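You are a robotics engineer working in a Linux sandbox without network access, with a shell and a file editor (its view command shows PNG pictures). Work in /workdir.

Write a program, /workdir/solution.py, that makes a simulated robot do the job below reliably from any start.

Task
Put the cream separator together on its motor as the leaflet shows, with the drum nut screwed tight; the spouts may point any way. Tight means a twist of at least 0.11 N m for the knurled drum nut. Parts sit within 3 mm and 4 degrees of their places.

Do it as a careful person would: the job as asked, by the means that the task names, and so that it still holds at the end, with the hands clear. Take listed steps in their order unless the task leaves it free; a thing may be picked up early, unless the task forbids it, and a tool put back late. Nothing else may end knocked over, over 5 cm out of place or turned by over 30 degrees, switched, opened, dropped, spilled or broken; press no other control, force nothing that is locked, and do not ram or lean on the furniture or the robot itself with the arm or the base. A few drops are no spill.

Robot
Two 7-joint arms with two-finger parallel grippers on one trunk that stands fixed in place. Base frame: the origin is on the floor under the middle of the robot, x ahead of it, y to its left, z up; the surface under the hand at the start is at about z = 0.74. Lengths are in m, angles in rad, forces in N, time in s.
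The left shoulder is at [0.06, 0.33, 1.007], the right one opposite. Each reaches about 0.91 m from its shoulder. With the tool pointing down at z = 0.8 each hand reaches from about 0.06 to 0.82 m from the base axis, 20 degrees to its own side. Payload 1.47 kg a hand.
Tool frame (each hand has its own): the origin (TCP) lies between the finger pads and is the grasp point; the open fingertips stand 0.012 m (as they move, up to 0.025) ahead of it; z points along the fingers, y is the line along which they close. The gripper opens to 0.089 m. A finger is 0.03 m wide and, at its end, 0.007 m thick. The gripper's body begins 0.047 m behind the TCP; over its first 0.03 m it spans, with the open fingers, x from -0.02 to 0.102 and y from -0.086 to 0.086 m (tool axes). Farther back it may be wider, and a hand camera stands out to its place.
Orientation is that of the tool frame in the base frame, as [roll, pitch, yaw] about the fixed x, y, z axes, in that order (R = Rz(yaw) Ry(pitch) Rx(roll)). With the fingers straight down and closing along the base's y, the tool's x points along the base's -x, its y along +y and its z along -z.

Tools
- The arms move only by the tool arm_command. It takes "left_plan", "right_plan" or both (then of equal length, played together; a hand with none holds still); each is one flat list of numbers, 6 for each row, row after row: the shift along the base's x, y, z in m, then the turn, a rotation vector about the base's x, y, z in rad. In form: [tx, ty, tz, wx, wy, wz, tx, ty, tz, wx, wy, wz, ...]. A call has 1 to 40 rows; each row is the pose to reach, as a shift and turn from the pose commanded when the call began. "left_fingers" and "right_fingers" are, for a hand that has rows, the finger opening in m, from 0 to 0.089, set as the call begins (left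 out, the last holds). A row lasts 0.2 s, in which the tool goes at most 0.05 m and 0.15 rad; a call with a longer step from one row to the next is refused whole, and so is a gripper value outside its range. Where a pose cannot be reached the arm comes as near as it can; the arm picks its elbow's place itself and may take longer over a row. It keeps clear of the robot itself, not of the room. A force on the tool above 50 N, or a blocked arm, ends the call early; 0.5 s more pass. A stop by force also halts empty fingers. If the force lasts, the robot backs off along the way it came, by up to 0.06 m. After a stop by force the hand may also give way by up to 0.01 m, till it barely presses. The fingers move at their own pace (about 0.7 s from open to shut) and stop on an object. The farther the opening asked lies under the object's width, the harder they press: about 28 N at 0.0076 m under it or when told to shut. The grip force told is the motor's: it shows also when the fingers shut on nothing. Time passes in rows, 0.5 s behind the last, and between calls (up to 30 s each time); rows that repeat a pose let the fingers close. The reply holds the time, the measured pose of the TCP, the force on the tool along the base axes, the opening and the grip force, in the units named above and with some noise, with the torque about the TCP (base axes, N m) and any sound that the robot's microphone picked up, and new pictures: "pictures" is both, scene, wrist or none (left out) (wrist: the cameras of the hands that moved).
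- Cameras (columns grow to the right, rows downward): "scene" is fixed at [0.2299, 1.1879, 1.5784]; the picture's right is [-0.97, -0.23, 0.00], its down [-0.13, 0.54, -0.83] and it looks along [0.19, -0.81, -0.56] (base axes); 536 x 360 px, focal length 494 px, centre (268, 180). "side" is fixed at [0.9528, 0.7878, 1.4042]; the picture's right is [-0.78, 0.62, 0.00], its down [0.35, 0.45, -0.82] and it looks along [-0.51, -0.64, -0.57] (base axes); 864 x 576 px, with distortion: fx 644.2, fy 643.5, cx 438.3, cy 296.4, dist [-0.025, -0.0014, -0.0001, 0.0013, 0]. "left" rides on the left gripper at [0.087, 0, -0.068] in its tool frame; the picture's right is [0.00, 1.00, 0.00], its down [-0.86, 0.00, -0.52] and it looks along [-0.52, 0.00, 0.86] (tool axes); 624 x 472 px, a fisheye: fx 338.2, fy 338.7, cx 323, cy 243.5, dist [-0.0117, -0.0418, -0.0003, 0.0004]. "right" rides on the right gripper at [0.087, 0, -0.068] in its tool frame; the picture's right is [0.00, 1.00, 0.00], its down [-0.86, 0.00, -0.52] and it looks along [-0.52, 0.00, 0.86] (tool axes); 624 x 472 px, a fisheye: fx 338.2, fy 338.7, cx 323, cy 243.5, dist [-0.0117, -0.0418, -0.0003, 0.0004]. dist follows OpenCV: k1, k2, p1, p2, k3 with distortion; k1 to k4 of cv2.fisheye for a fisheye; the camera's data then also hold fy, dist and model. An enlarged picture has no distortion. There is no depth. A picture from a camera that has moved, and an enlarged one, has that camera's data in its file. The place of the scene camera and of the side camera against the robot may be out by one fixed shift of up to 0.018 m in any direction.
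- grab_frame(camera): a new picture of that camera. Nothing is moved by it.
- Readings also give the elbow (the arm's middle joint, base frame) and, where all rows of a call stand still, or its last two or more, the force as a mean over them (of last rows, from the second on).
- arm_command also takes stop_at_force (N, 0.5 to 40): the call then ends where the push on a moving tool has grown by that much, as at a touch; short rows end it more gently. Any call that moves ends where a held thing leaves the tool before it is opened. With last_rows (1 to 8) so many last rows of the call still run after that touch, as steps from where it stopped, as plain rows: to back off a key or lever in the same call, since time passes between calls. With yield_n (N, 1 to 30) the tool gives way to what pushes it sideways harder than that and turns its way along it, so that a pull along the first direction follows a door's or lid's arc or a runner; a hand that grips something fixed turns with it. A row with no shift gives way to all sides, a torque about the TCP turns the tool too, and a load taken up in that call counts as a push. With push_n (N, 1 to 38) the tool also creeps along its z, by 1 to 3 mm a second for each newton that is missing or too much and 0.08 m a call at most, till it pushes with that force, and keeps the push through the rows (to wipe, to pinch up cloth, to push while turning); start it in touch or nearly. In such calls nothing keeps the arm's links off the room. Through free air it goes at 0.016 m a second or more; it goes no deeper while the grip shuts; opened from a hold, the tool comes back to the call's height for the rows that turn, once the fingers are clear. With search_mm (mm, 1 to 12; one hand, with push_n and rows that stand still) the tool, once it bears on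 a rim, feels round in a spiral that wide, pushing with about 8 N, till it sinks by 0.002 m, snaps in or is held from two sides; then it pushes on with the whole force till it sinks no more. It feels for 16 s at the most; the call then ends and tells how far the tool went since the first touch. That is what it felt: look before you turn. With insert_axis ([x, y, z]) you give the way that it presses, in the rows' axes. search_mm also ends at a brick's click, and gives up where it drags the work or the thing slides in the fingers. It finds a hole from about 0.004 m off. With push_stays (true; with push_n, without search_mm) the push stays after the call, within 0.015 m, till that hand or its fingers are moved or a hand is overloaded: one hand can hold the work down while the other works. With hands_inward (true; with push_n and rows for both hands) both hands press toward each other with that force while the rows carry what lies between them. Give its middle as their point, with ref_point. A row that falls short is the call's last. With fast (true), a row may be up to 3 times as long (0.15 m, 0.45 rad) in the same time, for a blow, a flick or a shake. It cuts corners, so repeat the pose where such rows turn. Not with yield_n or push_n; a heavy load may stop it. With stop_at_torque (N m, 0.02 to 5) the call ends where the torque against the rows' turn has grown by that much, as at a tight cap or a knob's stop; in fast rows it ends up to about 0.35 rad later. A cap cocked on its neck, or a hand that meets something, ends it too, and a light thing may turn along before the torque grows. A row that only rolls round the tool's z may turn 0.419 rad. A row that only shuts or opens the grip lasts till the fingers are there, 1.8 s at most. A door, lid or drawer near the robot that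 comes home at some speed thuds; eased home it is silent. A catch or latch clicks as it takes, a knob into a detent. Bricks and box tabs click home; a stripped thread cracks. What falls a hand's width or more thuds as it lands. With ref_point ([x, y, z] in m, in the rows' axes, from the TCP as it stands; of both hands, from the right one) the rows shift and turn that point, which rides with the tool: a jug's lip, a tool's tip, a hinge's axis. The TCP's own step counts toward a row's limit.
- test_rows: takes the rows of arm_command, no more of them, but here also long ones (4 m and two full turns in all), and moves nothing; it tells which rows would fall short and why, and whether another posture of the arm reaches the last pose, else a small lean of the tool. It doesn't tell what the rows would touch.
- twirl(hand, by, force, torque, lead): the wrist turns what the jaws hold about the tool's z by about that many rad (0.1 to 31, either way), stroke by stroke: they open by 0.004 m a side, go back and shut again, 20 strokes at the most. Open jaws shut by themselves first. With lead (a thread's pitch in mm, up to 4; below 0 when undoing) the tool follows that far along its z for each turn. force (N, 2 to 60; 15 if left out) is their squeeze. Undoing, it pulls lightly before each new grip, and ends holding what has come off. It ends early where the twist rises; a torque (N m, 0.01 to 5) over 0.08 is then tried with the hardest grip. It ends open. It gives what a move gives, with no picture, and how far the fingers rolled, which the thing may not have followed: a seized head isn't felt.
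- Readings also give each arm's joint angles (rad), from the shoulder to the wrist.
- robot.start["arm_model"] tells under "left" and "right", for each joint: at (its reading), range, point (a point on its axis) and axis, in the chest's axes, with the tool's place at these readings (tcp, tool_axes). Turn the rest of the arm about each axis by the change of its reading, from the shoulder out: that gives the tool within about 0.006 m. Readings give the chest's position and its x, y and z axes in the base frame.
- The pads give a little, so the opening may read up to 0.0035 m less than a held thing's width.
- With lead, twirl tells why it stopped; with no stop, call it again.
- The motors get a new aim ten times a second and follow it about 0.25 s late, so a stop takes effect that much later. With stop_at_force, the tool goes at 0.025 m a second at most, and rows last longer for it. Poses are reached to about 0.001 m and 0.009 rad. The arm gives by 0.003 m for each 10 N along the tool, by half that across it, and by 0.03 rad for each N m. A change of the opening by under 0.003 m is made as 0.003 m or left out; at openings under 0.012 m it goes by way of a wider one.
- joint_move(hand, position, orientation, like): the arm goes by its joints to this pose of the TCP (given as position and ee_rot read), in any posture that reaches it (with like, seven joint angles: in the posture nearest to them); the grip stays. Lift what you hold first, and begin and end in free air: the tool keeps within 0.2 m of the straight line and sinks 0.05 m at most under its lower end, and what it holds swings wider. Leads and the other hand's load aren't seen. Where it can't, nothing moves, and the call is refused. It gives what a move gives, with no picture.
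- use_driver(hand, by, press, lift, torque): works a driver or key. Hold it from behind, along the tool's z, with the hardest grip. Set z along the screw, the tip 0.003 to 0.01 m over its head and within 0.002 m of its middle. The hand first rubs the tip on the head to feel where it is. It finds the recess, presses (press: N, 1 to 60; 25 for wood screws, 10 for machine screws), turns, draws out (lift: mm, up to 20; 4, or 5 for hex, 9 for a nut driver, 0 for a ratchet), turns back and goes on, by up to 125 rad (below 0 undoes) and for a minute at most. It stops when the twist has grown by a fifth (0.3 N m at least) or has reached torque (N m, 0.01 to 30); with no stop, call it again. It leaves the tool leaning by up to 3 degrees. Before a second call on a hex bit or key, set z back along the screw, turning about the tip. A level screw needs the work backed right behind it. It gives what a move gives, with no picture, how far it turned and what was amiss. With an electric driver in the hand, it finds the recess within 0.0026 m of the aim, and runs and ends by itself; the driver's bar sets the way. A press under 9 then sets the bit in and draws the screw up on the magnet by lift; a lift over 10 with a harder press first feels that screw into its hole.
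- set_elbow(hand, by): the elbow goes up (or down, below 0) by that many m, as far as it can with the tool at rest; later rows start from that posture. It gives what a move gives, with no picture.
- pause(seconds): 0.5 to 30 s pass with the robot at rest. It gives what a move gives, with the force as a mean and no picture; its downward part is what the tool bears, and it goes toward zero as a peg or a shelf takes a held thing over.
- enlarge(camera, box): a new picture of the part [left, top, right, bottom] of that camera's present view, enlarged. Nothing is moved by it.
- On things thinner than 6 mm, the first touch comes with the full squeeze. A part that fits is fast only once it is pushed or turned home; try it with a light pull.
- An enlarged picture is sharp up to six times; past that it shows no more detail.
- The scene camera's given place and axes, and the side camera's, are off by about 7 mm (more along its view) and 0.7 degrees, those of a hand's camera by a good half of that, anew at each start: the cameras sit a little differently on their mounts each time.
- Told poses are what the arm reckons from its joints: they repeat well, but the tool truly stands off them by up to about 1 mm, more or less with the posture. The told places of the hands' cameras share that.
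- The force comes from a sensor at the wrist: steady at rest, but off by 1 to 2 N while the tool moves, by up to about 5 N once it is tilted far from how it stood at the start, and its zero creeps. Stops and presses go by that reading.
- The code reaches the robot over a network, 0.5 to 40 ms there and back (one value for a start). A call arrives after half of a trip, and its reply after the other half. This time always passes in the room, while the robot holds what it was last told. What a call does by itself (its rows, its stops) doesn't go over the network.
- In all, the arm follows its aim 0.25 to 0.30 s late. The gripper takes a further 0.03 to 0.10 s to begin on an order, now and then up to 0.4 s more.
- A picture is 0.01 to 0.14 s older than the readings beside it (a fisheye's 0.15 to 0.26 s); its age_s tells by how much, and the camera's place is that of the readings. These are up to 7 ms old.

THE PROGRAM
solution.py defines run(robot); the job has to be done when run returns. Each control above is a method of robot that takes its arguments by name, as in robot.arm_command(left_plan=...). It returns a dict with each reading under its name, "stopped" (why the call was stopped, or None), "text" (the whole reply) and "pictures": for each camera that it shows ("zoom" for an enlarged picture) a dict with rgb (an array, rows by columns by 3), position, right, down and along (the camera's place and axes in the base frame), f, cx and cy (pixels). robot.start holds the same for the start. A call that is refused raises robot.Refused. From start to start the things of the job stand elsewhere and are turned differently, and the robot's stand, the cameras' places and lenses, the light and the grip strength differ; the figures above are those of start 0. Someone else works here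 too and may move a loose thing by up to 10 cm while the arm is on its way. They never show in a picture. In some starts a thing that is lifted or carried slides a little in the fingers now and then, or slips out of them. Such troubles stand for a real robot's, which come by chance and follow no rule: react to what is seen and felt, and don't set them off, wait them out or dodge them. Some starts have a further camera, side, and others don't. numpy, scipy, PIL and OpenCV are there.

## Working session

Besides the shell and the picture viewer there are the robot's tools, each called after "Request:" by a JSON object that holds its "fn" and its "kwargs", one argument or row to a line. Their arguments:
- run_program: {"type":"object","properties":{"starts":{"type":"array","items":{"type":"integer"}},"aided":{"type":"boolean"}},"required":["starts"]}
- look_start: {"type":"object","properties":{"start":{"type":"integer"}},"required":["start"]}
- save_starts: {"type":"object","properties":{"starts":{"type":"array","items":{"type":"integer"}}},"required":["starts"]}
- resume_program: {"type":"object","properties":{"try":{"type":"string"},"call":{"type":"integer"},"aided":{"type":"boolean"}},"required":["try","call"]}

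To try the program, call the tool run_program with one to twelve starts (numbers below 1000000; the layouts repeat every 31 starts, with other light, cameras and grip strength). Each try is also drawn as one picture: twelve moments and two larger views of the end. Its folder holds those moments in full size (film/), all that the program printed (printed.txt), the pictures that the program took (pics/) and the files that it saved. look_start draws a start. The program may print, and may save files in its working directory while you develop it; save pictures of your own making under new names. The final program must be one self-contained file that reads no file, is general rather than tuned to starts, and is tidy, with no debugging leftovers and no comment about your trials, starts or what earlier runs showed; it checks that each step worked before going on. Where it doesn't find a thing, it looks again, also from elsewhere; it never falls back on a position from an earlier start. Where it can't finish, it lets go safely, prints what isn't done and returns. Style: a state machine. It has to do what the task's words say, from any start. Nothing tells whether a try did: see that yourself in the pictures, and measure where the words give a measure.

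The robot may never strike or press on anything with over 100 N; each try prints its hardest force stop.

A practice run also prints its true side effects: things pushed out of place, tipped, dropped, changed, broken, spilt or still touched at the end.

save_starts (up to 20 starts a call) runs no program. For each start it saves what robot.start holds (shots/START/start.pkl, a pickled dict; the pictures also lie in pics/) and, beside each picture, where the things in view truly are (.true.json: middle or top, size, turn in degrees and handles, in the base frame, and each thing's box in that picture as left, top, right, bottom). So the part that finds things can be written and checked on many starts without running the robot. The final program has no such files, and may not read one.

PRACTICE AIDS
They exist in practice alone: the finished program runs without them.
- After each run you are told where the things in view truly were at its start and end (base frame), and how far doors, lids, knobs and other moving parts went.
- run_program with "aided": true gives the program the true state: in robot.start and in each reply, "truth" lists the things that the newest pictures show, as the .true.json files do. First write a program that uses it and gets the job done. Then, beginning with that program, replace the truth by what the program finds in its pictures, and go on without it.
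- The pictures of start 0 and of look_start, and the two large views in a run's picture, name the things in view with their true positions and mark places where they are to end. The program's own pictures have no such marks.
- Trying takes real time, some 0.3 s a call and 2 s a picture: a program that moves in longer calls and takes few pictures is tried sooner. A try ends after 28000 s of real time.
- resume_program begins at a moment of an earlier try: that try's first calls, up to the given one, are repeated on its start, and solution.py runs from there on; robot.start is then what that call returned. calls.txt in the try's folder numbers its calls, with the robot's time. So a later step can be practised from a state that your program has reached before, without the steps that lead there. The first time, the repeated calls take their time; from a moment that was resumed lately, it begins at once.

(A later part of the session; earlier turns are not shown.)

```bash
cd /workdir && sed -n 290,543p dev/p3_bench.py
```

```text
    Step(HOPPER, 166, 172, 169.5, 21.4, 40, 12.5, 7, play=1.3),
    Step(PLUG, 176.7, 191, 190, 22, 40, 49, 0, play=1.3),
]
# The parts that the fingers span, and how high over its foot each is widest, in mm.
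GIRTHS = {BASE: 4, CONE: 0.5, HOOD: 18, NUT: 6.5, FLOAT: 6.5, PLUG: 54}
NUT_HOME = 129 * MM
NUT_PITCH_MM = 2.0
NUT_TORQUE = 0.22
BRAKE_FORCE = 11
PLUG_FORCE = 40


# ------------------------------------------------------------------ planning

@dataclass
class Plan:
    """Which arm takes a body, how it leans, and where its camera is at both
    ends.  With `shift`, the body is only put elsewhere on the table."""
    step: Step
    body: Body
    arm: Arm
    lean: float
    side: int
    pick: float
    place: float
    cost: float
    shift: bool = False


def repeats(failed, arm, side, pick):
    """The added cost of a grip that is like those that failed."""
    return 1.5 * sum(p.arm is arm and p.side == side and abs(wrapped(p.pick - pick)) < 0.5 for p in failed)


class Planner:
    """Chooses poses and routes that the arms reach and that touch nothing."""
    LEANS = (0, 0.15, -0.15, 0.3, -0.3, 0.42, -0.42, 0.52, -0.52, 0.62, -0.62, -0.75)

    def __init__(self, arms, bench, least_room=2.5 * MM):
        self.arms, self.bench, self.least_room = arms, bench, least_room
        self.parked = {arm: arm.chain.balls(arm.chain.solve(*arm.parking), 0.089) for arm in arms}

    def other(self, arm):
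        return self.arms[1 - self.arms.index(arm)]

    def strain(self, arm, position, axes, opening, without=()):
        """How awkward a pose is; infinite where it will not do."""
        joints = arm.chain.solve(position, axes)
        if joints is None:
            return np.inf
        balls = arm.chain.balls(joints, opening)
        room = min(self.bench.clearance(balls, without), gap_between(balls, self.parked[self.other(arm)]) - 0.03)
        if room < self.least_room:
            return np.inf
        return 3 * max(0, 1 - room / 0.03) ** 2 + 2 * max(0, 1.1 - joints[3]) + 0.03 * joints[6] ** 2

    def grip_strain(self, arm, step, position, axes, away, without):
        """The strain of a pose at a part, and of the pose that way from it."""
        if position[2] + step.lowest_tip(axes) < TABLE + MM:
            return np.inf
        strain = self.strain(arm, position, axes, step.gap, without)
        return strain if strain == np.inf else strain + self.strain(arm, position + away, axes, step.gap, without)

    def options(self, arm, step, body, lean, side, away, without):
        """The strain of holding the body, for each side of the camera that will do."""
        out = []
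        for phi in arm.chain.bearing(body.foot) + span(2.4, 0.3):
            position, axes = step.grip(body, phi, lean, side)
            if body.pipe is None or side * axes[:, 1] @ heading(body.pipe) < 0.7:
                out.append((self.grip_strain(arm, step, position, axes, away, without), phi))
        return [option for option in out if option[0] < np.inf]

    def pipe_strain(self, body, turned):
        """How much a spout's pipe, once on the motor, would be in the way."""
        if body.pipe is None:
            return 0
        pipe = body.pipe + turned
        end = self.bench.motor.foot + body.shape.pipe * heading(pipe)
        near = min([apart(end, b.foot) - b.shape.radius for b in self.bench.loose
                    if b is not body and b.shape is not BLOCK], default=1)
        crossed = any(b.pipe is not None and abs(wrapped(b.pipe - pipe)) < 0.5 for b in self.bench.stack)
        return 3 * max(0, 1 - near / 0.11) + 2 * crossed

    def plan(self, step, body, failed, shift=False):
        """The easiest way to take the body to its seat, or only to pick it up, that is unlike those that failed."""
        bench, best, least = self.bench, None, np.inf
        seated = Body(step.shape, bench.motor.foot + UP * step.guided)
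        lift = (bench.top + 0.02 - seated.foot[2]) * UP
        for lean in self.LEANS if body.tilt < 0.8 else ():
            effort = 2 * abs(lean) + 4 * lean ** 2
            for arm, side in itertools.product(self.arms, step.sides):
                far = 0.5 * apart(arm.chain.shoulder, body.foot)
                if effort + far >= least or far > 0.45:
                    continue
                picks = places = self.options(arm, step, body, lean, side, step.hover(body), [body])
                if picks and not shift:
                    places = self.options(arm, step, seated, lean, side, lift, bench.stack + [body])
                for (first, pick), (second, place) in itertools.product(picks, places):
                    cost = effort + far + first + second + repeats(failed, arm, side, pick) \
                        + 0.05 * abs(place - pick) + self.pipe_strain(body, place - pick)
                    if cost < least:
                        best, least = Plan(step, body, arm, lean, side, pick, place, cost, shift), cost
        return best

    def turning(self, body, failed):
        """The way to pick up a fallen body that lets the hand turn it most nearly upright, or None."""
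        step, plans = Crosswise(body.shape), []
        phis = np.arctan2(*body.axis[1::-1]) + np.linspace(0, 2 * np.pi, 2 if np.sin(body.tilt) > 0.1 else 12, False)
        for phi, lean, side in itertools.product(phis, span(1.2, 0.1), step.sides):
            position, axes = step.grip(body, phi, lean, side)
            own = (body.points() - position) @ axes
            if gap_between(np.c_[own, np.zeros((len(own), 2))], hand_balls(step.gap)[FINGERS:]) < 2 * MM:
                continue
            tilt, drop = next(self.standings(step, own, body.axis @ axes), (np.inf, 0))[:2]
            for arm in self.arms if tilt < body.tilt - 0.3 else ():
                cost = 10 * tilt + 100 * drop + abs(side) + repeats(failed, arm, side, phi) \
                    + 0.5 * self.grip_strain(arm, step, position, axes, step.hover(body), [body])
                plans.append(Plan(step, body, arm, lean, side, phi, phi, cost, shift=True))
        return min((plan for plan in plans if plan.cost < np.inf), key=lambda plan: plan.cost, default=None)

    def standings(self, step, own, axis):
        """How a hand can stand a part on the table, from the most upright way on: the part's tilt, how
        far it is left to drop, the hand's lean and the TCP's height.  `own` and `axis` are in the tool frame."""
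        slant, balls = np.arctan2(axis[0], -axis[2]), hand_balls(step.gap)[PADS:]
        for tilt in np.arange(0, min(abs(slant), 1.6) + 0.01, 0.05):
            lean = slant - np.sign(slant) * tilt
            axes = attitude(0, lean)
            touching = -(own @ axes[2]).min()
            needed = -min(step.lowest_tip(axes) - 2 * MM, (balls[:, :3] @ axes[2] - balls[:, 3]).min() - 4 * MM)
            if abs(lean) < 1.25 and needed < touching + 0.01:
                yield tilt, max(needed - touching, 0), lean, max(needed, touching)

    def resting(self, arm, step, body):
        """The pose in which the arm stands the body that it holds on a free spot of the table."""
        own, axis = (body.points() - arm.position) @ arm.axes, body.axis @ arm.axes
        spots = self.bench.free_spots(body.shape, (arm.parking[0] + [0.15, 0, 0] + body.foot) / 2)[:12]
        for (tilt, _, lean, height), spot in itertools.product(self.standings(step, own, axis), spots):
            poses = []
            for phi in arm.chain.bearing(spot) + span(3.0, 0.3):
                axes = attitude(phi, lean)
                axes = axes if tilt else righting(axes @ axis) @ axes
                position = spot + height * UP - (axes @ own.mean(0)) * [1, 1, 0]
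                strain = self.grip_strain(arm, step, position, axes, 0.06 * UP, ())
                poses.append((strain + 0.2 * abs(wrapped(phi - camera_side(arm.axes))), position, axes))
            strain, position, axes = min(poses, key=lambda pose: pose[0])
            if strain < np.inf:
                return position, axes
        raise Trouble(f"there is no room to put the {body.shape.name} down")

    def shifting(self, body, failed):
        """A plan that stands the body on a free spot of the table, or None."""
        plan = self.plan(next(step for step in STEPS if step.shape is body.shape), body, failed, shift=True)
        return plan or (self.turning(body, failed) if body.fallen and body.shape in GIRTHS else None)

    def making_room(self, body, failed):
        """A plan that shifts a part which is in the way of this one, or None."""
        def still_stuck_without(other):
            self.bench.loose.remove(other)
            plan = self.shifting(body, [])
            self.bench.loose.append(other)
            return plan is None

        near = [other for other in self.bench.others(body) if other in self.bench.loose and other.shape is not BLOCK]
        near.sort(key=lambda other: (still_stuck_without(other), apart(other.foot, body.foot)))
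        return next(filter(None, (self.shifting(other, failed) for other in near)), None)

    def cramped(self, steps):
        """The parts for which the stack, as it grows by these steps, would leave the hand little room."""
        bench, found = copy.copy(self.bench), []
        ahead = Planner(self.arms, bench, least_room=9 * MM)
        for step in steps:
            found += [body for body in bench.loose if body.shape is step.shape
                      and apart(body.foot, bench.motor.foot) < 0.2 and not ahead.plan(step, body, [])]
            bench.loose = [body for body in bench.loose if body.shape is not step.shape]
            bench.stack = bench.stack + [Body(step.shape, bench.motor.foot + step.home * UP)]
        return found

    def upright(self, step, body):
        """A plan for a hand that comes straight down on a body on the stack."""
        plans = [Plan(step, body, arm, 0, side, phi, phi, strain + apart(arm.chain.shoulder, body.foot))
                 for arm, side in itertools.product(self.arms, step.sides)
                 for strain, phi in self.options(arm, step, body, 0, side, 0.05 * UP, self.bench.stack)]
        if not plans:
            raise Trouble("neither hand can come straight down on the motor")
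        return min(plans, key=lambda plan: plan.cost)

    def brakes(self, arm):
        """Poses in which the arm's shut fingers bear on the hood's shoulder from the
        side, under the sweep of the other hand; each with the way out from there."""
        options = []
        for bearing in arm.chain.bearing(arm.motor) + span(1.2, 0.2):
            for roll in (np.pi / 2, -np.pi / 2):
                axes = attitude(bearing, np.pi / 2 - 0.35) @ turn(roll * UP)
                out = unit(UP - heading(bearing))
                touch = arm.motor - 0.028 * heading(bearing) + 0.109 * UP
                position = touch + 6.5 * MM * attitude(bearing, np.pi / 2 - 0.35)[:, 0] - fingertip(0) * axes[:, 2]
                strain = sum(self.strain(arm, position + back * out, axes, 0, self.bench.stack) for back in (0, 0.06))
                if strain < np.inf:
                    options.append((strain + 0.3 * abs(bearing - arm.chain.bearing(arm.motor)), position, axes, out))
        return [option[1:] for option in sorted(options, key=lambda option: option[0])]

    def within_reach(self, arm, position, axes):
        """The nearest place toward the arm's shoulder that it reaches, with its joint angles."""
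        inward = -heading(arm.chain.bearing(position))
        for back in np.arange(10) * 0.02:
            joints = arm.chain.solve(position + back * inward, axes)
            if joints is not None and joints[3] > 0.9:
                return position + back * inward, axes, joints
        return None

    def climb(self, arm, position, axes, level, back):
        """The poses by which a hand rises to a level, having first drawn back from the stack."""
        outward = (position - self.bench.motor.foot) * [1, 1, 0]
        places = []
        if back and 0.06 < np.linalg.norm(outward) < 0.25 and position[2] < self.bench.top + 0.03:
            position = position + back * unit(outward)
            places.append(position)
        if level > position[2] + 0.01:
            places.append(np.r_[position[:2], level])
        return [stop for stop in (self.within_reach(arm, place, axes) for place in places) if stop]

    def route(self, arm, position, axes, load=None):
        """The lowest chain of poses that leads to this one with room to spare."""
        goal = position, axes, arm.chain.solve(position, axes)
        if goal[2] is None:
            raise Trouble(f"the {arm.side} arm does not reach")
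        best, least = None, np.inf
        for back, level in itertools.product((0, 0.04, 0.08), 0.85 + 0.035 * np.arange(10)):
            stops = self.climb(arm, arm.position, arm.axes, level, back) \
                + self.climb(arm, position, axes, level, back)[::-1] + [goal]
            lack, room = self.lack_of_room(arm, [arm.joints] + [stop[2] for stop in stops], load)
            if lack <= 0:
                return stops
            if room > 2 * MM and lack < least:
                best, least = stops, lack
        if best is None:
            raise Trouble(f"the {arm.side} arm finds no clear way")
        return best

    def lack_of_room(self, arm, postures, load):
        """How far a path by the joints falls short of its margin, and its least clearance."""
        other = self.other(arm)
        beside = other.chain.balls(other.joints, other.opening)
        path = np.vstack([np.linspace(a, b, int(np.abs(b - a).max() / 0.07) + 4)
                          for a, b in zip(postures, postures[1:])])
        rooms, places = [], []
        for joints in path:
            balls = arm.chain.balls(joints, arm.opening, load)
            rooms.append(min(self.bench.clearance(balls), gap_between(balls, beside)))
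            places.append(balls[0, :3])
        rooms, places = np.array(rooms), np.array(places)
        margin = np.minimum(*(rooms[end] + 0.1 * np.linalg.norm(places - places[end], axis=1) for end in (0, -1)))
        lack = np.minimum(margin, 0.025) - 4 * MM - rooms
        return lack.max(), rooms[lack > 0].min(initial=np.inf)
```

```bash
cd /workdir && sed -n 1,280p dev/p4_job.py
```

```text
# ------------------------------------------------------------------ the job

class Job:
    """The state machine.  Each state is a method that returns the next one.

    find_motor > calibrate > survey, then for each part
        choose > approach > grip > carry > seat > (tighten | press) > check,
    and at last finish.  A part that is in the way, or that has fallen over,
    goes from grip to set_down instead.  A part that check finds out of place
    goes through regrip, centre or nudge.  Trouble anywhere leads to recover,
    and from there to set_down, revisit, survey and seek, or in the end to give_up."""
    TRIES = 10
    # Places over the table (ahead of the motor, beside it, the hand's lean), round by round.
    LOOKOUTS = [((-0.13, 0.27, 0.2), (-0.03, 0.27, 0.65)),
                ((-0.10, 0.36, 0.35), (0.0, 0.14, 0.5)),
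                ((-0.16, 0.12, -0.1), (0.06, 0.30, 0.1))]
    # Poses about the motor (ahead, beside, height, side of the camera, lean).
    SIGHTS = [(0, 0, 0.14, 1.8, 0), (0, 0.04, 0.15, 0, 0), (0, 0, 0.14, -1.8, 0),
              (-0.02, -0.05, 0.26, -0.9, 0.25), (-0.02, 0, 0.25, 0.9, 0.25)]
    # Where a part is aimed at each try to seat it, beside the place that was seen.
    AIMS = np.array([(0, 0, 0), (0, 0, 0), (1.5, 0, 0), (-0.8, 1.3, 0), (-0.8, -1.3, 0)]) * MM

    def __init__(self, robot):
        self.link = Link(robot)
        self.arms = [Arm(self.link, side) for side in ("left", "right")]
        self.steps = list(STEPS)
        self.bench = self.planner = self.plan = None
        self.part = None            # the part in work, where it was last seen or let go
        self.held = None            # how it sits in the hand
        self.delivered = False      # whether it has been brought over the motor
        self.clues = []             # places near which it may have fallen
        self.tight = False          # whether the nut has taken its torque
        self.offset = np.zeros(3)   # of the stack's top from the motor's axis
        self.troubles, self.shifts, self.failed = 0, 0, []

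    @property
    def step(self):
        return self.plan.step

    @property
    def arm(self):
        return self.plan.arm

    def run(self):
        state = self.find_motor
        while state:
            try:
                state = state()
            except Trouble as trouble:
                print(f"{state.__name__}: {trouble}")
                self.troubles += 1
                if state in (self.give_up, self.finish):
                    break
                state = self.recover if self.troubles <= self.TRIES + 2 else self.give_up
        if self.steps:
            print("Not done:", ", ".join(step.shape.name for step in self.steps))

    # ---- moves and looks that the states share

    def again(self, state, why):
        """Counts a step that has to be done once more."""
        if self.troubles >= self.TRIES:
            raise Trouble(why)
        self.troubles += 1
        print(why)
        return state

    def travel(self, arm, position, axes):
        for stop in self.planner.route(arm, position, axes, self.load(arm)):
            arm.jump(*stop)

    def visit(self, arm, position, axes):
        """Goes to a pose for looking, or as near as the arm reaches.  False where there is no way."""
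        stop = self.planner.within_reach(arm, position, axes)
        try:
            stops = self.planner.route(arm, *stop[:2]) if stop else []
        except Trouble:
            return False
        for stop in stops:
            arm.jump(*stop)
        return bool(stops)

    def load(self, arm):
        """The held part as discs in the tool frame, or as a ball while it is not upright."""
        if self.held is None or arm is not self.arm:
            return None
        body = self.held_body()
        bulk = [*body.foot, 0, body.shape.radius]
        if body.tilt > 0.25:
            bulk = [*body.middle, np.hypot(body.shape.radius, body.shape.height / 2), 0]
        balls = np.array([bulk, *([*p, 0.011, 0] for p in pipe_points(body))])
        balls[:, :3] = (balls[:, :3] - arm.position) @ arm.axes
        return balls

    def park(self, arm):
        if np.linalg.norm(arm.position - arm.parking[0]) > 0.01:
            self.travel(arm, *arm.parking)

    def hold(self, body):
        """Notes how the body sits in the hand."""
        arm = self.arm
        pipe = None if body.pipe is None else heading(body.pipe) @ arm.axes
        self.held = (body.foot - arm.position) @ arm.axes, body.axis @ arm.axes, pipe

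    def held_body(self):
        foot, axis, pipe = self.held
        axes = self.arm.axes
        if pipe is not None:
            pipe = np.arctan2(*(axes @ pipe)[1::-1])
        return Body(self.step.shape, self.arm.position + axes @ foot, axes @ axis, pipe=pipe)

    def holding(self):
        return self.held is not None and abs(self.arm.opening - self.step.width) < 3.5 * MM

    def measure_held(self):
        """Looks how the part sits in the fingers now.  False where the picture does not tell."""
        arm, body = self.arm, self.held_body()
        if not self.holding():
            raise Trouble(f"the {body.shape.name} has left the fingers")
        view = arm.zoom(body.rings(), 6 * MM)
        x, y, z = arm.axes.T
        zero, pivot = np.zeros(3), arm.position + z * (fingertip(arm.opening) - 4 * MM)
        fits = [fit(view, body, np.array([[*x * slide, *zero], [*z * slide, *zero], [*zero, *y * swing],
                                          [*y * MM, *zero], [*zero, *x * 0.03]]), pivot)
                for slide, swing in ((2 * MM, 0.03), (9 * MM, 0.25))]
        body = likelier(*fits)
        if body.score > SURE:
            self.hold(body)
        return body.score > SURE

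    def upright_pose(self, foot, phi=None):
        """The tool's pose at which the held part stands upright with its foot there."""
        axes = righting(self.held_body().axis) @ self.arm.axes
        if phi is not None:
            axes = turn((phi - camera_side(axes)) * UP) @ axes
        return foot - axes @ self.held[0], axes

    def close_on(self, body, position, axes):
        """Lowers the open fingers round the body, and shuts them if it is still there."""
        arm, name = self.arm, body.shape.name
        if arm.slide(position, axes, step=0.005, stop_at_force=4) and arm.position[2] > position[2] + 1.5 * MM:
            raise Trouble(f"the fingers met something on the way down to the {name}")
        seen = locate(arm.zoom(body.rings(), 6 * MM), body, 3 * MM, self.bench.others(body), lean=0.01)
        if seen.score < SURE:
            raise Trouble(f"the {name} is no longer between the fingers")
        arm.fingers(0)
        self.hold(body)
        if not self.holding():
            raise Trouble(f"the fingers missed the {name}")

    def let_go(self, lift):
        arm, step = self.arm, self.step
        self.part, self.held = self.held_body(), None
        arm.fingers(step.width + (7.3 * MM if step.aside else 13 * MM))
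        arm.slide(arm.position + lift * UP)

    def on_axis(self, height):
        """The point of the stack's axis at this height, as the working arm reckons it."""
        return self.arm.motor + self.offset + height * UP

    def come_over(self):
        """Takes a hand straight over the part on the stack, and the other out of the way."""
        bench, step, part = self.bench, self.step, self.part
        self.plan = plan = self.planner.upright(step, part)
        position, axes = step.grip(Body(step.shape, self.on_axis(0)), plan.place, 0, plan.side)
        position[2] = max(bench.top, part.at(step.shape.height)[2]) + 0.05
        bench.loose.append(part)
        try:
            self.park(self.planner.other(plan.arm))
            self.travel(plan.arm, position, axes)
        finally:
            bench.loose.remove(part)

    def take_from_stack(self):
        arm, plan = self.arm, self.plan
        position, axes = self.step.grip(self.part, plan.place, plan.lean, plan.side)
        arm.fingers(self.step.gap)
        arm.slide(np.r_[position[:2], arm.position[2]], axes)
        self.close_on(self.part, position, axes)

    def inspect(self, height):
        """The part as it is seen on the stack, at that height or else somewhat higher and askew."""
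        step = self.step
        hiders = [body for body in self.bench.stack if body.at(body.shape.height)[2] > TABLE + step.seat + 8 * MM]
        body = Body(step.shape, self.on_axis(height), pipe=self.part.pipe)
        view = self.arm.zoom(body.rings(), 6 * MM)
        fits = [locate(view, body.moved(higher * UP), reach, hiders, rise=higher + 2 * MM, lean=lean)
                for reach, higher, lean in ((2.5 * MM, 0, 0.03), (5 * MM, 5 * MM, 0.15))]
        for seen in fits:
            if seen.score < 0.6 or seen.foot[2] < TABLE + step.home - 3 * MM:
                seen.score = 0
        return likelier(*fits)

    # ---- states: getting to know the table

    def find_motor(self):
        motor = find([arm.view(arm.lens) for arm in self.arms], MOTOR)
        for (arm, side), ahead in itertools.product(zip(self.arms, (1, -1)), (0.30, 0.42)):
            if motor is None:
                position, axes = arm.chain.shoulder + [ahead, -0.08 * side, 0.08], attitude(0, 0.4)
                arm.jump(position, axes, arm.chain.solve(position, axes))
                motor = find([arm.look()], MOTOR)
        if motor is None:
            print("The motor was not found.")
            return None
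        self.bench = Bench(motor)
        self.planner = Planner(self.arms, self.bench)
        return self.calibrate

    def calibrate(self):
        """Each hand looks at the motor from several sides."""
        bench = self.bench
        for arm in self.arms:
            self.park(arm)
        for arm in [arm for arm in self.arms if arm.motor is None]:
            views, bearing = [], arm.chain.bearing(bench.motor.foot)
            for *place, phi, lean in self.SIGHTS:
                if self.visit(arm, bench.motor.foot + turn(bearing * UP) @ place, attitude(bearing + phi, lean)):
                    views.append(arm.zoom(bench.motor.rings()[24 * 6:], 14 * MM))
            self.park(arm)
            result = calibrate(views, bench.motor)
            if result is None:
                raise Trouble(f"the {arm.side} camera does not make out the motor")
            arm.mount, arm.motor = result
        bench.place_motor(sum(arm.motor for arm in self.arms) / 2)
        return self.survey

    def survey(self):
        """Both hands look over the table, from more places while a part is missing."""
        bench, views = self.bench, []
        shapes = [step.shape for step in self.steps]
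        for lookouts in self.LOOKOUTS:
            for arm, side in zip(self.arms, (1, -1)):
                other = self.planner.other(arm)
                if abs(other.position[1] - bench.motor.foot[1]) < 0.2:
                    self.park(other)
                for ahead, beside, lean in lookouts:
                    place = bench.motor.foot + [ahead, side * beside, 0.33]
                    place[0] = max(place[0], arm.chain.shoulder[0] + 0.32)
                    if self.visit(arm, place, attitude(0, lean)):
                        views.append(arm.look())
            bench.survey(views, shapes + [BLOCK])
            found = [body.shape for body in bench.loose if body.shape is not BLOCK]
            if self.clues and found.count(shapes[0]) < shapes.count(shapes[0]):
                return self.seek
            if len(found) == len(shapes):
                break
        return self.choose

    def seek(self):
        """Looks from close by, and from three sides, for a part that may have fallen in any way."""
        bench, place, views = self.bench, self.clues.pop(), []
        arm = min(self.arms, key=lambda arm: apart(arm.chain.shoulder, place))
        self.park(self.planner.other(arm))
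        arm.fingers(0.089)
        height = max(TABLE + 0.17, (bench.top + 0.09) * (apart(place, bench.motor.foot) < 0.2))
        for phi in arm.chain.bearing(place) + np.array([1.9, 0, -1.9]):
            if self.visit(arm, np.r_[place[:2], height] + 0.02 * heading(phi), attitude(phi)):
                views.append(arm.look())
        body = bench.seek(views, self.steps[0].shape, place) if views else None
        if body is None:
            return self.seek if self.clues else self.survey
        bench.loose.append(body)
        return self.choose

    # ---- states: one part after the other

    def choose(self):
        """Plans the leaflet's next step or, where that cannot be done yet, what prepares it."""
        bench, planner, step = self.bench, self.planner, self.steps[0]
        bodies = sorted((body for body in bench.loose if body.shape is step.shape),
                        key=lambda body: (not body.fallen, apart(body.foot, bench.motor.foot)))
        if not bodies:
            self.clues = [body.foot for body in bench.mistakes] + ([self.part.foot] if self.part else [])
            bench.mistakes = []
            raise Trouble(f"the {step.shape.name} was not found")
        body, failed = bodies[0], self.failed
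        cramped = planner.cramped(self.steps) if step.shape is SKIM and self.troubles < 3 else []
```

```bash
cd /workdir && sed -n 280,531p dev/p4_job.py; cat dev/dbg.py; cat dev/t_turn.py
```

```text
        cramped = planner.cramped(self.steps) if step.shape is SKIM and self.troubles < 3 else []
        plan = next(filter(None, (planner.shifting(other, failed) for other in cramped)), None) \
            or planner.plan(step, body, failed) or planner.shifting(body, failed) or planner.making_room(body, failed)
        if plan is None:
            raise Trouble(f"there is no way to take the {step.shape.name}")
        self.plan = plan
        if plan.shift:
            return self.again(self.approach, f"the {plan.body.shape.name} has to be stood elsewhere first")
        return self.approach

    def approach(self):
        """Takes the hand over the part and makes sure of its place."""
        bench, plan, step, arm, body = self.bench, self.plan, self.step, self.arm, self.plan.body
        self.failed.append(plan)
        self.park(self.planner.other(arm))
        position, axes = step.grip(body, plan.pick, plan.lean, plan.side)
        arm.fingers(step.gap)
        self.travel(arm, position + step.hover(body), axes)
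        if not bench.as_known(arm.look(), body):
            raise Trouble("something is no longer where it was seen")
        found = relocate(arm.zoom(body.rings(), 10 * MM), body, 9 * MM, bench.others(body))
        if found.score < 0.6:
            bench.mistakes.append(body)
            self.clues.append(body.foot)
            raise Trouble(f"the {step.shape.name} is not under the hand")
        if found.tilt < 0.025:
            found = Body(found.shape, found.at(step.tips) - step.tips * UP, pipe=found.pipe)
        bench.loose.remove(body)
        self.part = found
        return self.grip

    def grip(self):
        arm, step, plan, body = self.arm, self.step, self.plan, self.part
        position, axes = step.grip(body, plan.pick, plan.lean, plan.side)
        away = step.hover(body)
        arm.slide(position + away - 0.015 * unit(away), axes)
        self.close_on(body, position, axes)
        stopped = arm.slide(position + np.linalg.norm(away) * UP, step=0.02)
        if stopped:
            raise Trouble(stopped)
        return self.set_down if plan.shift else self.carry

    def carry(self):
        above = self.on_axis(self.bench.top + 0.02 + self.step.aside / 6 - TABLE)
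        self.travel(self.arm, *self.upright_pose(above, self.plan.place))
        return self.seat

    def seat(self):
        """Lowers the part onto the stack by touch, and lets go once it is guided."""
        arm, step, name = self.arm, self.step, self.step.shape.name
        self.delivered, self.tight = True, False
        clear = self.bench.top + 0.010 - TABLE
        lowest = step.meets if step.shape is FLOAT else step.seat - 2 * MM
        for aim in self.AIMS:
            if not self.measure_held():
                raise Trouble(f"the {name} is not made out in the fingers")
            arm.slide(*self.upright_pose(self.on_axis(clear) + aim))
            position, axes = self.upright_pose(self.on_axis(step.meets + 4 * MM) + aim)
            if not arm.slide(position, axes, step=0.004, stop_at_force=4):
                arm.slide(position - (step.meets + 4 * MM - lowest) * UP, axes, step=MM, stop_at_force=4)
            height = self.held_body().foot[2] - TABLE
            if height < step.guided or not self.holding():
                self.let_go(min(clear - step.guided, 0.03) + 0.015)
                return {NUT: self.tighten, PLUG: self.press}.get(step.shape, self.check)
            arm.slide(arm.position + (clear - height) * UP, step=0.01)
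        raise Trouble(f"the {name} does not go onto its seat")

    def tighten(self):
        """One hand brakes the drum while the other screws the nut down."""
        self.plan = self.planner.upright(self.step, self.part)
        arm, brake = self.arm, self.planner.other(self.arm)
        self.park(arm)
        brakes = self.planner.brakes(brake)
        if not brakes:
            raise Trouble("there is no room to hold the drum")
        touch, axes, out = brakes[0]
        brake.fingers(0)
        self.travel(brake, touch + 0.06 * out, axes)
        try:
            brake.slide(touch + 0.012 * out)
            idle = brake.force()
            brake.slide(touch - 0.008 * out, step=MM, stop_at_force=3)
            for _ in range(8):
                if (brake.force() - idle) @ out < BRAKE_FORCE:
                    brake.rows([*-1.5 * MM * out, 0, 0, 0])
            self.screw_down()
        finally:
            brake.slide(touch + 0.06 * out)
        return self.check

    def screw_down(self):
        arm, step = self.arm, self.step
        position, axes = step.grip(Body(NUT, self.on_axis(self.part.foot[2] - TABLE)), self.plan.place, 0)
        arm.fingers(step.gap)
        self.travel(arm, position + 0.05 * UP, axes)
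        arm.slide(position, axes, step=0.005, stop_at_force=4)
        for _ in range(6):
            stopped = arm.twirl(12, NUT_TORQUE, NUT_PITCH_MM) or ""
            self.tight = "torque" in stopped
            if self.tight or "nothing" in stopped:
                break
            arm.slide(np.r_[position[:2], arm.position[2]], righting(-arm.axes[:, 2]) @ arm.axes)
        arm.slide(position + 0.045 * UP)

    def press(self):
        """Pushes the plug home with shut fingers, in short steps that draw its head over its foot."""
        self.come_over()
        arm, step = self.arm, self.step
        plug = self.inspect(self.part.foot[2] - TABLE)
        if plug.score < SURE:
            raise Trouble("the plug does not stand in the hopper")
        head = plug.at(PLUG.height) + fingertip(0) * UP
        home = np.r_[plug.at(6 * MM)[:2], TABLE + step.seat + PLUG.height + fingertip(0)]
        arm.fingers(0)
        arm.slide(head + 8 * MM * UP)
        idle = arm.force()
        arm.slide(head - 4 * MM * UP, step=0.0015, stop_at_force=3)
        heights = [np.inf, np.inf]
        for _ in range(22):
            heights.append(arm.position[2])
            short = PLUG_FORCE - (arm.reading("force") - idle)[2]
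            if short < 2 or heights[-3] < min(heights[-1] + 0.3 * MM, home[2] + 1.2 * MM):
                break
            arm.rows([*(home - arm.position)[:2], -min(short * 0.25, 2.5) * MM, 0, 0, 0])
        for _ in range(12):
            if (arm.reading("force") - idle)[2] > 4:
                arm.rows([*(home - arm.position)[:2], 3 * MM, 0, 0, 0])
        arm.slide(home + 0.03 * UP)
        arm.fingers(step.gap)
        return self.check

    def check(self):
        """Looks whether the part sits where it belongs, and goes on to the next."""
        step, name = self.step, self.step.shape.name
        body = self.inspect(step.home)
        if body.score < SURE:
            raise Trouble(f"the {name} is not seen on the motor")
        self.part = body
        error = body.foot - self.arm.motor - step.home * UP
        if abs(error[2]) > 2 * MM or body.tilt > 0.05:
            return self.again({NUT: self.tighten, PLUG: self.press}.get(step.shape, self.regrip),
                              f"the {name} is not down on its seat")
        if step.shape is NUT and not self.tight:
            return self.again(self.tighten, "the nut is not tight yet")
        if np.hypot(*error[:2]) > min(step.play + 0.3 * MM * self.shifts, 2.6 * MM):
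            self.shifts += 1
            state = self.nudge if step.shape is FLOAT else self.centre
            return state if self.shifts < 6 else self.again(state, f"the {name} stays off the axis")
        self.bench.stack.append(Body(step.shape, self.bench.motor.foot + step.home * UP, pipe=body.pipe))
        if step.shape in (SKIM, CREAM, CHAMBER, HOPPER):
            self.offset = 0.5 * np.r_[error[:2], 0]
        self.steps.pop(0)
        self.troubles, self.shifts, self.failed, self.clues, self.bench.mistakes = 0, 0, [], [], []
        self.part, self.delivered = None, False
        return self.choose if self.steps else self.finish

    def finish(self):
        for arm in self.arms:
            self.park(arm)
        return None

    # ---- states: putting things right

    def regrip(self):
        """Takes a part that sits askew in the fingers again, to seat it anew."""
        self.take_from_stack()
        self.arm.slide(self.arm.position + 0.01 * UP, step=0.005)
        return self.seat

    def centre(self):
        """Shifts a part that is down on its seat to the middle of its play."""
        arm = self.arm
        self.take_from_stack()
        arm.slide(arm.position + np.r_[(arm.motor - self.part.foot)[:2], 0], step=MM)
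        self.let_go(0.045)
        return self.check

    def nudge(self):
        """Drags the float, which no open finger reaches in its cup, under the shut fingertips."""
        error = np.r_[(self.part.foot - self.arm.motor)[:2], 0]
        self.come_over()
        arm = self.arm
        top = arm.motor + error + (self.step.seat + FLOAT.height + fingertip(0)) * UP
        arm.fingers(0)
        arm.slide(top + 0.015 * UP)
        arm.slide(top - 2 * MM * UP, step=MM, stop_at_force=2)
        arm.rows([0, 0, -0.7 * MM, 0, 0, 0])
        arm.slide(arm.position - error, step=MM)
        arm.slide(arm.position + 0.04 * UP)
        arm.fingers(self.step.gap)
        return self.check

    def set_down(self):
        """Stands the held part on a free spot of the table, or tips it onto its foot there."""
        arm, step = self.arm, self.step
        self.delivered = False
        for _ in range(2):
            self.measure_held()
            position, axes = self.planner.resting(arm, step, self.held_body())
            self.travel(arm, position + 0.05 * UP, axes)
        if not arm.slide(position + 0.012 * UP, axes, step=0.005, stop_at_force=4):
            arm.slide(position - MM * UP, axes, step=MM, stop_at_force=2)
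        self.let_go(0.09)
        if self.troubles > self.TRIES:
            return self.finish
        if self.part.tilt > 0.06:
            self.clues.append(self.part.foot)
            return self.survey
        self.bench.loose.append(Body(step.shape, [*self.part.foot[:2], TABLE], pipe=self.part.pipe))
        return self.choose

    def recover(self):
        """Frees the hand, and chooses where the job is taken up again."""
        if self.holding():
            return self.set_down
        if self.held is not None:
            self.part, self.held = self.held_body(), None
            self.delivered = not self.plan.shift and apart(self.part.foot, self.arm.motor) < 0.06
            self.clues.append(self.part.foot)
        if self.plan:
            arm = self.arm
            arm.fingers(self.step.gap)
            free = self.bench.top + 0.05 if self.delivered else TABLE + 0.125
            if arm.position[2] < free - 0.005:
                arm.slide(np.r_[arm.position[:2], free])
        if self.troubles > self.TRIES:
            return self.finish
        if self.bench is None:
            return self.find_motor
        if any(arm.motor is None for arm in self.arms):
            return self.calibrate
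        return self.revisit if self.delivered else self.survey

    def revisit(self):
        """Looks whether a part that was lost from the hand or from sight is on the stack."""
        self.delivered = False
        self.part = Body(self.step.shape, self.on_axis(self.step.meets), pipe=self.part.pipe)
        self.come_over()
        self.delivered = self.inspect(self.step.home).score > SURE
        self.clues.append(self.part.foot)
        return self.check if self.delivered else self.survey

    def give_up(self):
        """Lowers what is still held until it rests on something, and lets go."""
        if self.holding():
            self.arm.slide(self.arm.position + (TABLE - self.held_body().foot[2]) * UP, step=0.005, stop_at_force=3)
            self.let_go(0.08)
        return self.finish


def run(robot):
    Job(robot).run()


# ---- development only
import pickle, time as _time
np.set_printoptions(precision=2, suppress=True, linewidth=200)
_NAMES={'drum base':BASE,'drum cone':CONE,'drum hood':HOOD,'skim milk spout':SKIM,'cream spout':CREAM,'float chamber':CHAMBER,'float':FLOAT,'milk hopper':HOPPER,'hopper plug':PLUG,'knurled drum nut':NUT,'round block':BLOCK}
_G={'log':[],'n':0}
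def _truth(job,shape,near):
    o=[]
    for t in job.link.readings.get('truth',[]):
        if _NAMES.get(t['name']) is shape:
            c=np.array(t['centre'])
            if shape.pipe and t['tilt']<10: c=c-heading(np.radians(t['yaw']))*(shape.pipe-0.058)/2
            o.append((np.linalg.norm(c-near),'true %s foot %.0f tilt %s yaw %s'%((c[:2]*1e3).round(1),t['foot_top_z'][0]*1e3,t['tilt'],t['yaw'])))
    return min(o)[1] if o else ''
def _b(b): return '%s %s tilt %.1f sc %.2f%s'%(b.shape.name,(b.foot*1e3).round(1),np.degrees(b.tilt),b.score,'' if b.pipe is None else ' pipe %.0f'%np.degrees(wrapped(b.pipe)))
def _wrap(cls,name,after):
    f=getattr(cls,name)
    def g(self,*a,**k):
        r=f(self,*a,**k); after(self,r,*a,**k); return r
    g.__name__=name; setattr(cls,name,g)
def _call(self,r,control,**k):
    _G['n']+=1
    s=r['stopped']
    if s and 'as much as was asked' not in s: print('   [%d %s stopped: %s]'%(_G['n'],control,s[:150]))
    extra=[l for l in r['text'].split('\n') if not l.startswith(('left','right','chest','time','stopped','stops so far'))] if control in('arm_command','joint_move','twirl','pause') else []
    extra=[l for l in extra if l.strip() and 'fingers rolled' not in l and 'stops so far' not in l]
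    if extra: print('   [%d %s %s]'%(_G['n'],control,extra))
_wrap(Link,'call',_call)
def _view(self,r,pic):
    if 'along' in pic and pic['rgb'] is not self.lens['rgb']:
        _G['log'].append(dict(n=_G['n'],hand=self.side,pic={k:(v if k!='rgb' else cv2.imencode('.png',v)[1]) for k,v in pic.items()},p=self.position,R=self.axes,opening=self.opening,mount=self.mount,truth=self.link.readings.get('truth'),state=_G.get('state')))
_wrap(Arm,'view',_view)
def _state(name):
    f=getattr(Job,name)
    def g(self):
        _G['state']=(name,(self.steps[0] if name in('survey','choose','calibrate','find_motor') or not self.plan else self.step).shape.name if self.steps else '')
        if name not in('grip','carry','check','choose','seat'): print('== %s %s call %d t %.0f cpu %.0f'%(*_G['state'],_G['n'],self.link.readings['time'],_time.process_time()))
        return f(self)
    g.__name__=name; setattr(Job,name,g)
for _n in ('find_motor','calibrate','survey','approach','grip','carry','seat','tighten','press','check','recover','finish','regrip','centre','nudge','choose','seek','set_down','revisit','give_up'): _state(_n)
_wrap(Job,'calibrate',lambda s,r:[print('  ',a.side,a.mount*1e3,a.motor*1e3) for a in s.arms])
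_wrap(Job,'survey',lambda s,r:([print('  ',_b(b),_truth(s,b.shape,b.foot)) for b in s.bench.loose],print('   sides',np.array(s.bench.sides)-s.bench.motor.foot[1],'back',(s.bench.back-s.bench.motor.foot[0])[::40])))
_wrap(Job,'choose',lambda s,r:print('   plan',s.arm.side,'lean',s.plan.lean,'side',s.plan.side,'phi %.1f %.1f'%(s.plan.pick,s.plan.place)))
_wrap(Job,'approach',lambda s,r:print('   found sc %.2f'%_G.get('lsc',0),_b(s.part),_truth(s,s.part.shape,s.part.foot)))
_wrap(Bench,'seek',lambda s,r,v,sh,a:(_G['log'].append(dict(n=_G['n'],seek=(len(v),sh.name,a,[(b.shape.name,b.foot,b.axis,b.pipe) for b in s.stack],[(b.shape.name,b.foot,b.axis,b.pipe) for b in s.loose]),state=('seek',''),pic={},truth=None)),print('seek:',r and _b(r),r and (r.middle*1e3).round(),_truth(_G['job'],sh,r.middle if r else a))))
_wrap(Job,'hold',lambda s,r,b:_G.update(sc=b.score))
_loc0=locate
def locate(view,body,reach,*a,**k):
    r=_loc0(view,body,reach,*a,**k); _G['lsc']=r.score
    if (_G.get('state',[''])[0] in('grip','regrip','centre') or reach==9*MM) and r.score<0.65: print('     locate sc %.2f'%r.score,(r.foot-body.foot)*1e3,'tilt %.1f'%np.degrees(r.tilt))
    return r
def _mh(self):
    b=self.held_body(); ok=_mh0(self); c=self.held_body(); c.score=_G['sc']*ok; print('   held',_b(c),'slid(tool)',(c.foot-b.foot)@self.arm.axes*1e3,'open %.1f'%(self.arm.opening*1e3),_truth(self,c.shape,c.foot)); return ok
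_mh0=Job.measure_held; Job.measure_held=_mh
def _lg(self,lift): print('   let go at',_b(self.held_body()),'seat %.0f'%((TABLE+self.step.seat)*1e3)); _lg0(self,lift)
_lg0=Job.let_go; Job.let_go=_lg
_wrap(Job,'inspect',lambda s,b,h:print('   seen',_b(b),'err',(b.foot-s.arm.motor-h*UP)*1e3,_truth(s,b.shape,b.foot)))
_LOG=[]
import builtins as _bi
def print(*a):
    # the full log goes to a file, only notable lines to the reply
    t=' '.join(map(str,a)); _LOG.append(t)
    if not t.startswith(('  ','==')) or 'stopped' in t and 'push on the tool' not in t and 'twist' not in t: _bi.print(t)
def run(robot):
    job=_G['job']=Job(robot)
    try: job.run()
    finally:
        import resource; print('END t %.0f cpu %.0f mem %.0f'%(job.link.readings['time'],_time.process_time(),resource.getrusage(0).ru_maxrss/1e3)); pickle.dump(_G['log'],open('log.pkl','wb')); open('full.txt','w').write('\n'.join(_LOG)+'\n')
"""fallen parts at random: plans for standing them up"""
import sys; sys.path.insert(0,'/workdir/dev')
from t_plan import *
import sol; sol.print=lambda *a:None
rng=np.random.default_rng(0)
for sh in GIRTHS:
  print(sh.name,sorted(sh.resting_tilts()),len(list(postures(sh))))
  for tilt in sorted(sh.resting_tilts()):
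    if tilt==0 or sh in(NUT,FLOAT) and tilt>2: continue
    o=[]; t0=time.time()
    for rep in range(6):
        j=setup(int(rng.integers(31))); B=j.bench; k=[s.shape for s in STEPS].index(sh); f=B.motor.foot
        for s in STEPS[:k]: B.loose.remove([x for x in B.loose if x.shape is s.shape][0]); B.stack.append(Body(s.shape,f+s.home*UP))
        j.steps=STEPS[k:]; b=[x for x in B.loose if x.shape is sh][0]; B.loose.remove(b)
        ax=np.sin(tilt)*heading(rng.uniform(0,7))+np.cos(tilt)*UP; c=Body(sh,b.foot-ax*sh.height/2,ax); c=c.moved((TABLE-c.points()[:,2].min())*UP); B.loose.append(c)
        for a in j.arms: setq(a,a.chain.solve(*a.parking))
        try:
            j.choose(); p=j.plan; a=p.arm; st=p.step
            if p.body is not c: o.append('room'); continue
            pos,A=st.grip(c,p.pick,p.lean,p.side); a.link.readings[a.side+'_opening']=st.gap; j.travel(a,pos+st.hover(c),A); B.loose.remove(c); j.hold(c.moved(st.hover(c))); rest(j)
            o.append('%s%.1f/%d->%.0fdeg,%.0fmm'%(a.side[0],p.lean,p.side,np.degrees(j.rested.tilt),(j.rested.points()[:,2].min()-TABLE-0.05)*1e3))
        except Trouble as e: o.append('**'+str(e)[:25])
    print('   ',tilt,*o,'%.0fs'%(time.time()-t0),flush=True)
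```

```bash
cd /workdir && cat dev/t_plan.py; cat dev/e7.py; cat dev/lg.py; ls; ls runs 2>/dev/null
```

```text
import sys,time; sys.path.insert(0,'/workdir')
from sol import *; from tl import *
NAMES={'drum base':BASE,'drum cone':CONE,'drum hood':HOOD,'skim milk spout':SKIM,'cream spout':CREAM,'float chamber':CHAMBER,'float':FLOAT,'milk hopper':HOPPER,'hopper plug':PLUG,'knurled drum nut':NUT,'round block':BLOCK}
def tbodies(T):
    o=[]
    for t in T:
        if t['name'] not in NAMES: continue
        c=np.array(t['centre'][:2]); b=Body(NAMES[t['name']],[0,0,t['foot_top_z'][0]])
        if 'spout' in t['name']:
            a=np.radians(t['yaw']); c=c-np.array([np.cos(a),np.sin(a)])*(t['size'][0]-0.117)/2; b.pipe=a
        b.foot[:2]=c; o.append(b)
    return o
class R:
    def __init__(s,n): s.start=start(n)
def setq(arm,q):
    p,A,_,_=arm.chain.forward(q); r=arm.link.readings; r[arm.side+'_position']=p; r[arm.side+'_ee_rot']=Rotation.from_matrix(A).as_euler('xyz'); r[arm.side+'_joint angles']=q
LEGS=[0]
def jump(s,p,A,q): LEGS[0]+=1; setq(s,q)
Arm.jump=jump
def setup(n):
    j=Job(R(n)); m=find([a.view(a.lens) for a in j.arms],MOTOR); f=np.r_[np.round((m.foot[:2]-[0.035,0.025])/0.05)*0.05+[0.035,0.025],TABLE]
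    j.bench=B=Bench(Body(MOTOR,f)); j.planner=Planner(j.arms,B); B.loose=tbodies(truth(n)); B.sides=(f[1]-0.61,f[1]+0.63); B.back[:]=f[0]+0.42; B.table[B.xs<f[0]-0.25]=False; B.table[B.xs>f[0]+0.245]=False; B.back[np.abs(B.ys-f[1])<0.33]=f[0]+0.245
    for a in j.arms: a.motor=f
    return j
def rest(j):
    p=j.plan; a=p.arm; st=p.step
    pos,ax=j.planner.resting(a,st,j.held_body()); j.travel(a,pos+0.05*UP,ax); hb=j.held_body(); j.held=None; j.rested=hb
    j.bench.loose.append(Body(st.shape,[*hb.foot[:2],TABLE],pipe=hb.pipe)); return hb.foot
def play(j):
    B=j.bench; f=B.motor.foot; o=[]
    for a in j.arms: j.park(a)
    while j.steps:
      try:
        j.choose(); p=j.plan; st=p.step; b=p.body
        a=p.arm; j.park(j.planner.other(a)); pos,ax=st.grip(b,p.pick,p.lean,p.side); a.link.readings[a.side+'_opening']=st.gap; LEGS[0]=0
        j.travel(a,pos+st.hover(b),ax); room=B.clearance(a.chain.balls(a.chain.solve(pos,ax),st.gap),[b]); B.loose.remove(b); j.hold(b.moved(st.hover(b)))
        if p.shift: o.append('SHIFT %s %s%g/%.1f -> %s'%(st.shape.name,a.side[0],p.lean,p.cost,(rest(j)-f)[:2].round(2))); continue
        j.carry(); hb=j.held_body(); j.held=None
        o.append('%s:%s%g/%.1f%s'%(st.shape.name.split()[-1][:4],a.side[0],p.lean,p.cost,'(%.0f)'%(room*1e3) if room<0.02 else ''))
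        if st.shape in (NUT,PLUG):
            u=j.planner.upright(st,Body(st.shape,f+st.guided*UP)); a=u.arm; phi=u.place; o.append('U'+a.side[0])
            if st.shape is NUT:
                j.park(a); br=j.planner.other(a); bs=j.planner.brakes(br); br.link.readings[br.side+'_opening']=0; t,ax,out=bs[0]; j.travel(br,t+0.06*out,ax); setq(br,br.chain.solve(t,ax))
                pos,ax=st.grip(Body(NUT,f+st.seat*UP),phi,0); j.travel(a,pos+0.05*UP,ax); o.append('B%d'%len(bs)); setq(br,br.chain.solve(t+0.06*out,br.axes))
        B.stack.append(Body(st.shape,f+st.home*UP,pipe=hb.pipe)); j.steps.pop(0); j.troubles=0
      except (Trouble,IndexError) as e:
        st=j.steps.pop(0); o.append('**%s %r**'%(st.shape.name,e)); j.held=None; j.troubles=0
        B.loose=[x for x in B.loose if x.shape is not st.shape or st.shape is CONE]
    return o
if __name__=='__main__':
  import sol; sol.print=lambda *a:None
  for n in map(int,sys.argv[1:]):
    j=setup(n); t0=time.time(); o=play(j)
    print(n,j.bench.motor.foot[:2].round(3),' '.join(o),'%.0fs'%(time.time()-t0),flush=True)


# ---- experiment: drop parts from the hover height and see how the recovery copes
def run(robot):
    job=Job(robot); _G['drop']=[PLUG,BASE,NUT,CONE,HOOD,FLOAT]
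    try:
        job.find_motor(); job.calibrate(); job.survey()
        for shape in _G['drop']:
            try:
                b=[x for x in job.bench.loose if x.shape is shape][0]
                job.plan=job.planner.shifting(b,[])
                if not job.plan: continue
                job.approach(); job.grip(); job.arm.fingers(job.step.gap); job.held=None; job.arm.slide(job.arm.position+0.03*UP)
                job.arm.look(); print('dropped',shape.name,'from %.0f'%(job.step.hover(b)*1e3),(b.foot*1e3).round(),_truth(job,shape,b.foot))
                job.bench.loose.append(Body(shape,b.foot))
            except Trouble as t: print('T',t)
        job.survey()
        print('found',*[_b(b)+' '+_truth(job,b.shape,b.foot)+'\n' for b in job.bench.loose if b.shape in _G['drop']])
        for k in range(3):
            ps=[x for x in job.bench.loose if x.shape is PLUG and x.lies]
            if not ps: break
            job.plan=job.planner.shifting(ps[0],job.failed); p=job.plan
            if not p: print('no plan'); break
            print('raising',p.arm.side,p.lean,p.pick,p.place)
            try:
                job.approach(); job.grip(); job.set_down(); job.arm.look(); print('stood',_truth(job,PLUG,job.part.foot))
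            except Trouble as t:
                print('T',t); st=job.recover(); st()
        job.finish()
    finally:
        pickle.dump(_G['log'],open('log.pkl','wb')); open('full.txt','w').write('\n'.join(_LOG)+'\n')
"""helpers to read the picture logs of dev tries"""
import sys,pickle,glob; sys.path.insert(0,'/workdir')
from sol import *
from mont import mont
np.set_printoptions(precision=2,suppress=True,linewidth=190)
def log(run): return pickle.load(open(glob.glob(f'runs/{run}/log.pkl')[0],'rb'))
def view(l,mount=None):
    p=dict(l['pic']); p['rgb']=cv2.imdecode(p['rgb'],1); return View(p,(l['p'],l['R']),l['opening'],l['mount'] if mount is None else mount)
def draw(v,*bodies,others=()):
    im=v.rgb.copy()
    for b in bodies:
        for u in v.edges(b,max(3*v.pixel(b.foot),MM),others)[1]: cv2.circle(im,tuple(np.round(u).astype(int).tolist()),1,(0,255,0),-1)
    return im
build.sh
dev
dev_014
dev_016
mont.py
pics
runs
shots
solution.py
start0
tl.py
003_start0
004_start0
005_start0
006_start0
007_start0
008_start0
009_start0
010_start0
011_start0
012_start0
013_start14
013_start4
013_start7
013_start9
014_start32
014_start33
014_start34
014_start36
014_start37
014_start39
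014_start41
014_start42
015_start1
015_start13
015_start21
015_start28
016_start40
016_start44
016_start45
016_start46
016_start48
016_start49
016_start51
016_start53
016_start54
016_start55
```

```bash
cd /workdir && export OMP_NUM_THREADS=1 && timeout 550 python3 dev/t_turn.py
```

```text
drum base [0.0, np.float64(1.96)] 269
    1.96 l1.1/0->9deg,8mm l-0.7/0->9deg,10mm l0.1/0->49deg,0mm r0.0/0->43deg,0mm l-0.7/0->9deg,10mm l0.5/1->40deg,3mm 14s
drum cone [0.0, np.float64(2.22), np.float64(3.14)] 266
    2.22 l-0.7/0->23deg,7mm l-0.7/0->23deg,7mm l-0.7/0->23deg,7mm l-0.7/0->23deg,7mm l-0.7/0->23deg,7mm l-0.6/0->26deg,7mm 13s
    3.14 l-0.7/0->69deg,1mm l-0.7/0->69deg,1mm l-0.7/0->69deg,1mm l-0.7/0->69deg,1mm l-0.7/0->69deg,1mm r-0.7/0->69deg,1mm 47s
drum hood [0.0, np.float64(1.57), np.float64(2.21), np.float64(3.14)] 292
    1.57 **the left arm finds no cle l-0.6/0->0deg,1mm l1.0/0->0deg,-0mm l-0.7/0->0deg,0mm room l-0.3/0->3deg,9mm 15s
    2.21 l-0.8/0->11deg,2mm r0.1/1->63deg,-0mm l0.6/0->40deg,6mm l-0.8/0->11deg,2mm l-0.7/0->17deg,0mm l-0.8/0->11deg,2mm 13s
    3.14 l1.2/0->57deg,7mm r1.2/0->57deg,7mm l1.2/0->57deg,7mm l1.2/0->57deg,8mm **the right arm finds no cl l1.2/0->57deg,7mm 64s
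drum nut [0.0, np.float64(1.57), np.float64(3.14)] 155
    1.57 l-0.3/1->6deg,3mm **the right arm finds no cl l-0.3/1->6deg,3mm l-0.3/1->6deg,3mm l-0.3/1->6deg,3mm l-0.3/1->6deg,3mm 12s
float [0.0, np.float64(1.55), np.float64(3.14)] 155
    1.55 **the right arm finds no cl **the right arm finds no cl r-0.1/0->17deg,5mm l1.1/0->0deg,8mm r-0.3/0->6deg,10mm l0.1/0->26deg,7mm 17s
hopper plug [0.0, np.float64(1.32), np.float64(1.48), np.float64(1.57), np.float64(3.14)] 323
    1.32 l-0.2/0->29deg,5mm l-0.2/0->29deg,5mm **there is no way to take t l-0.3/0->0deg,0mm r1.1/1->0deg,-0mm l0.1/0->11deg,-0mm 12s
    1.48 l-0.3/0->0deg,-0mm l-0.1/-1->9deg,0mm **there is no way to take t **the left arm finds no cle r-0.2/0->3deg,-0mm r-0.3/0->0deg,0mm 14s
    1.57 l0.2/0->17deg,8mm r-0.1/0->14deg,-0mm l-0.2/0->9deg,-0mm l-0.1/0->37deg,9mm r0.0/0->20deg,-0mm r0.0/0->20deg,-0mm 12s
    3.14 r1.1/1->72deg,7mm l1.1/1->72deg,7mm l1.1/1->72deg,7mm l1.1/1->72deg,7mm l1.1/1->72deg,7mm l1.1/1->72deg,8mm 30s
```

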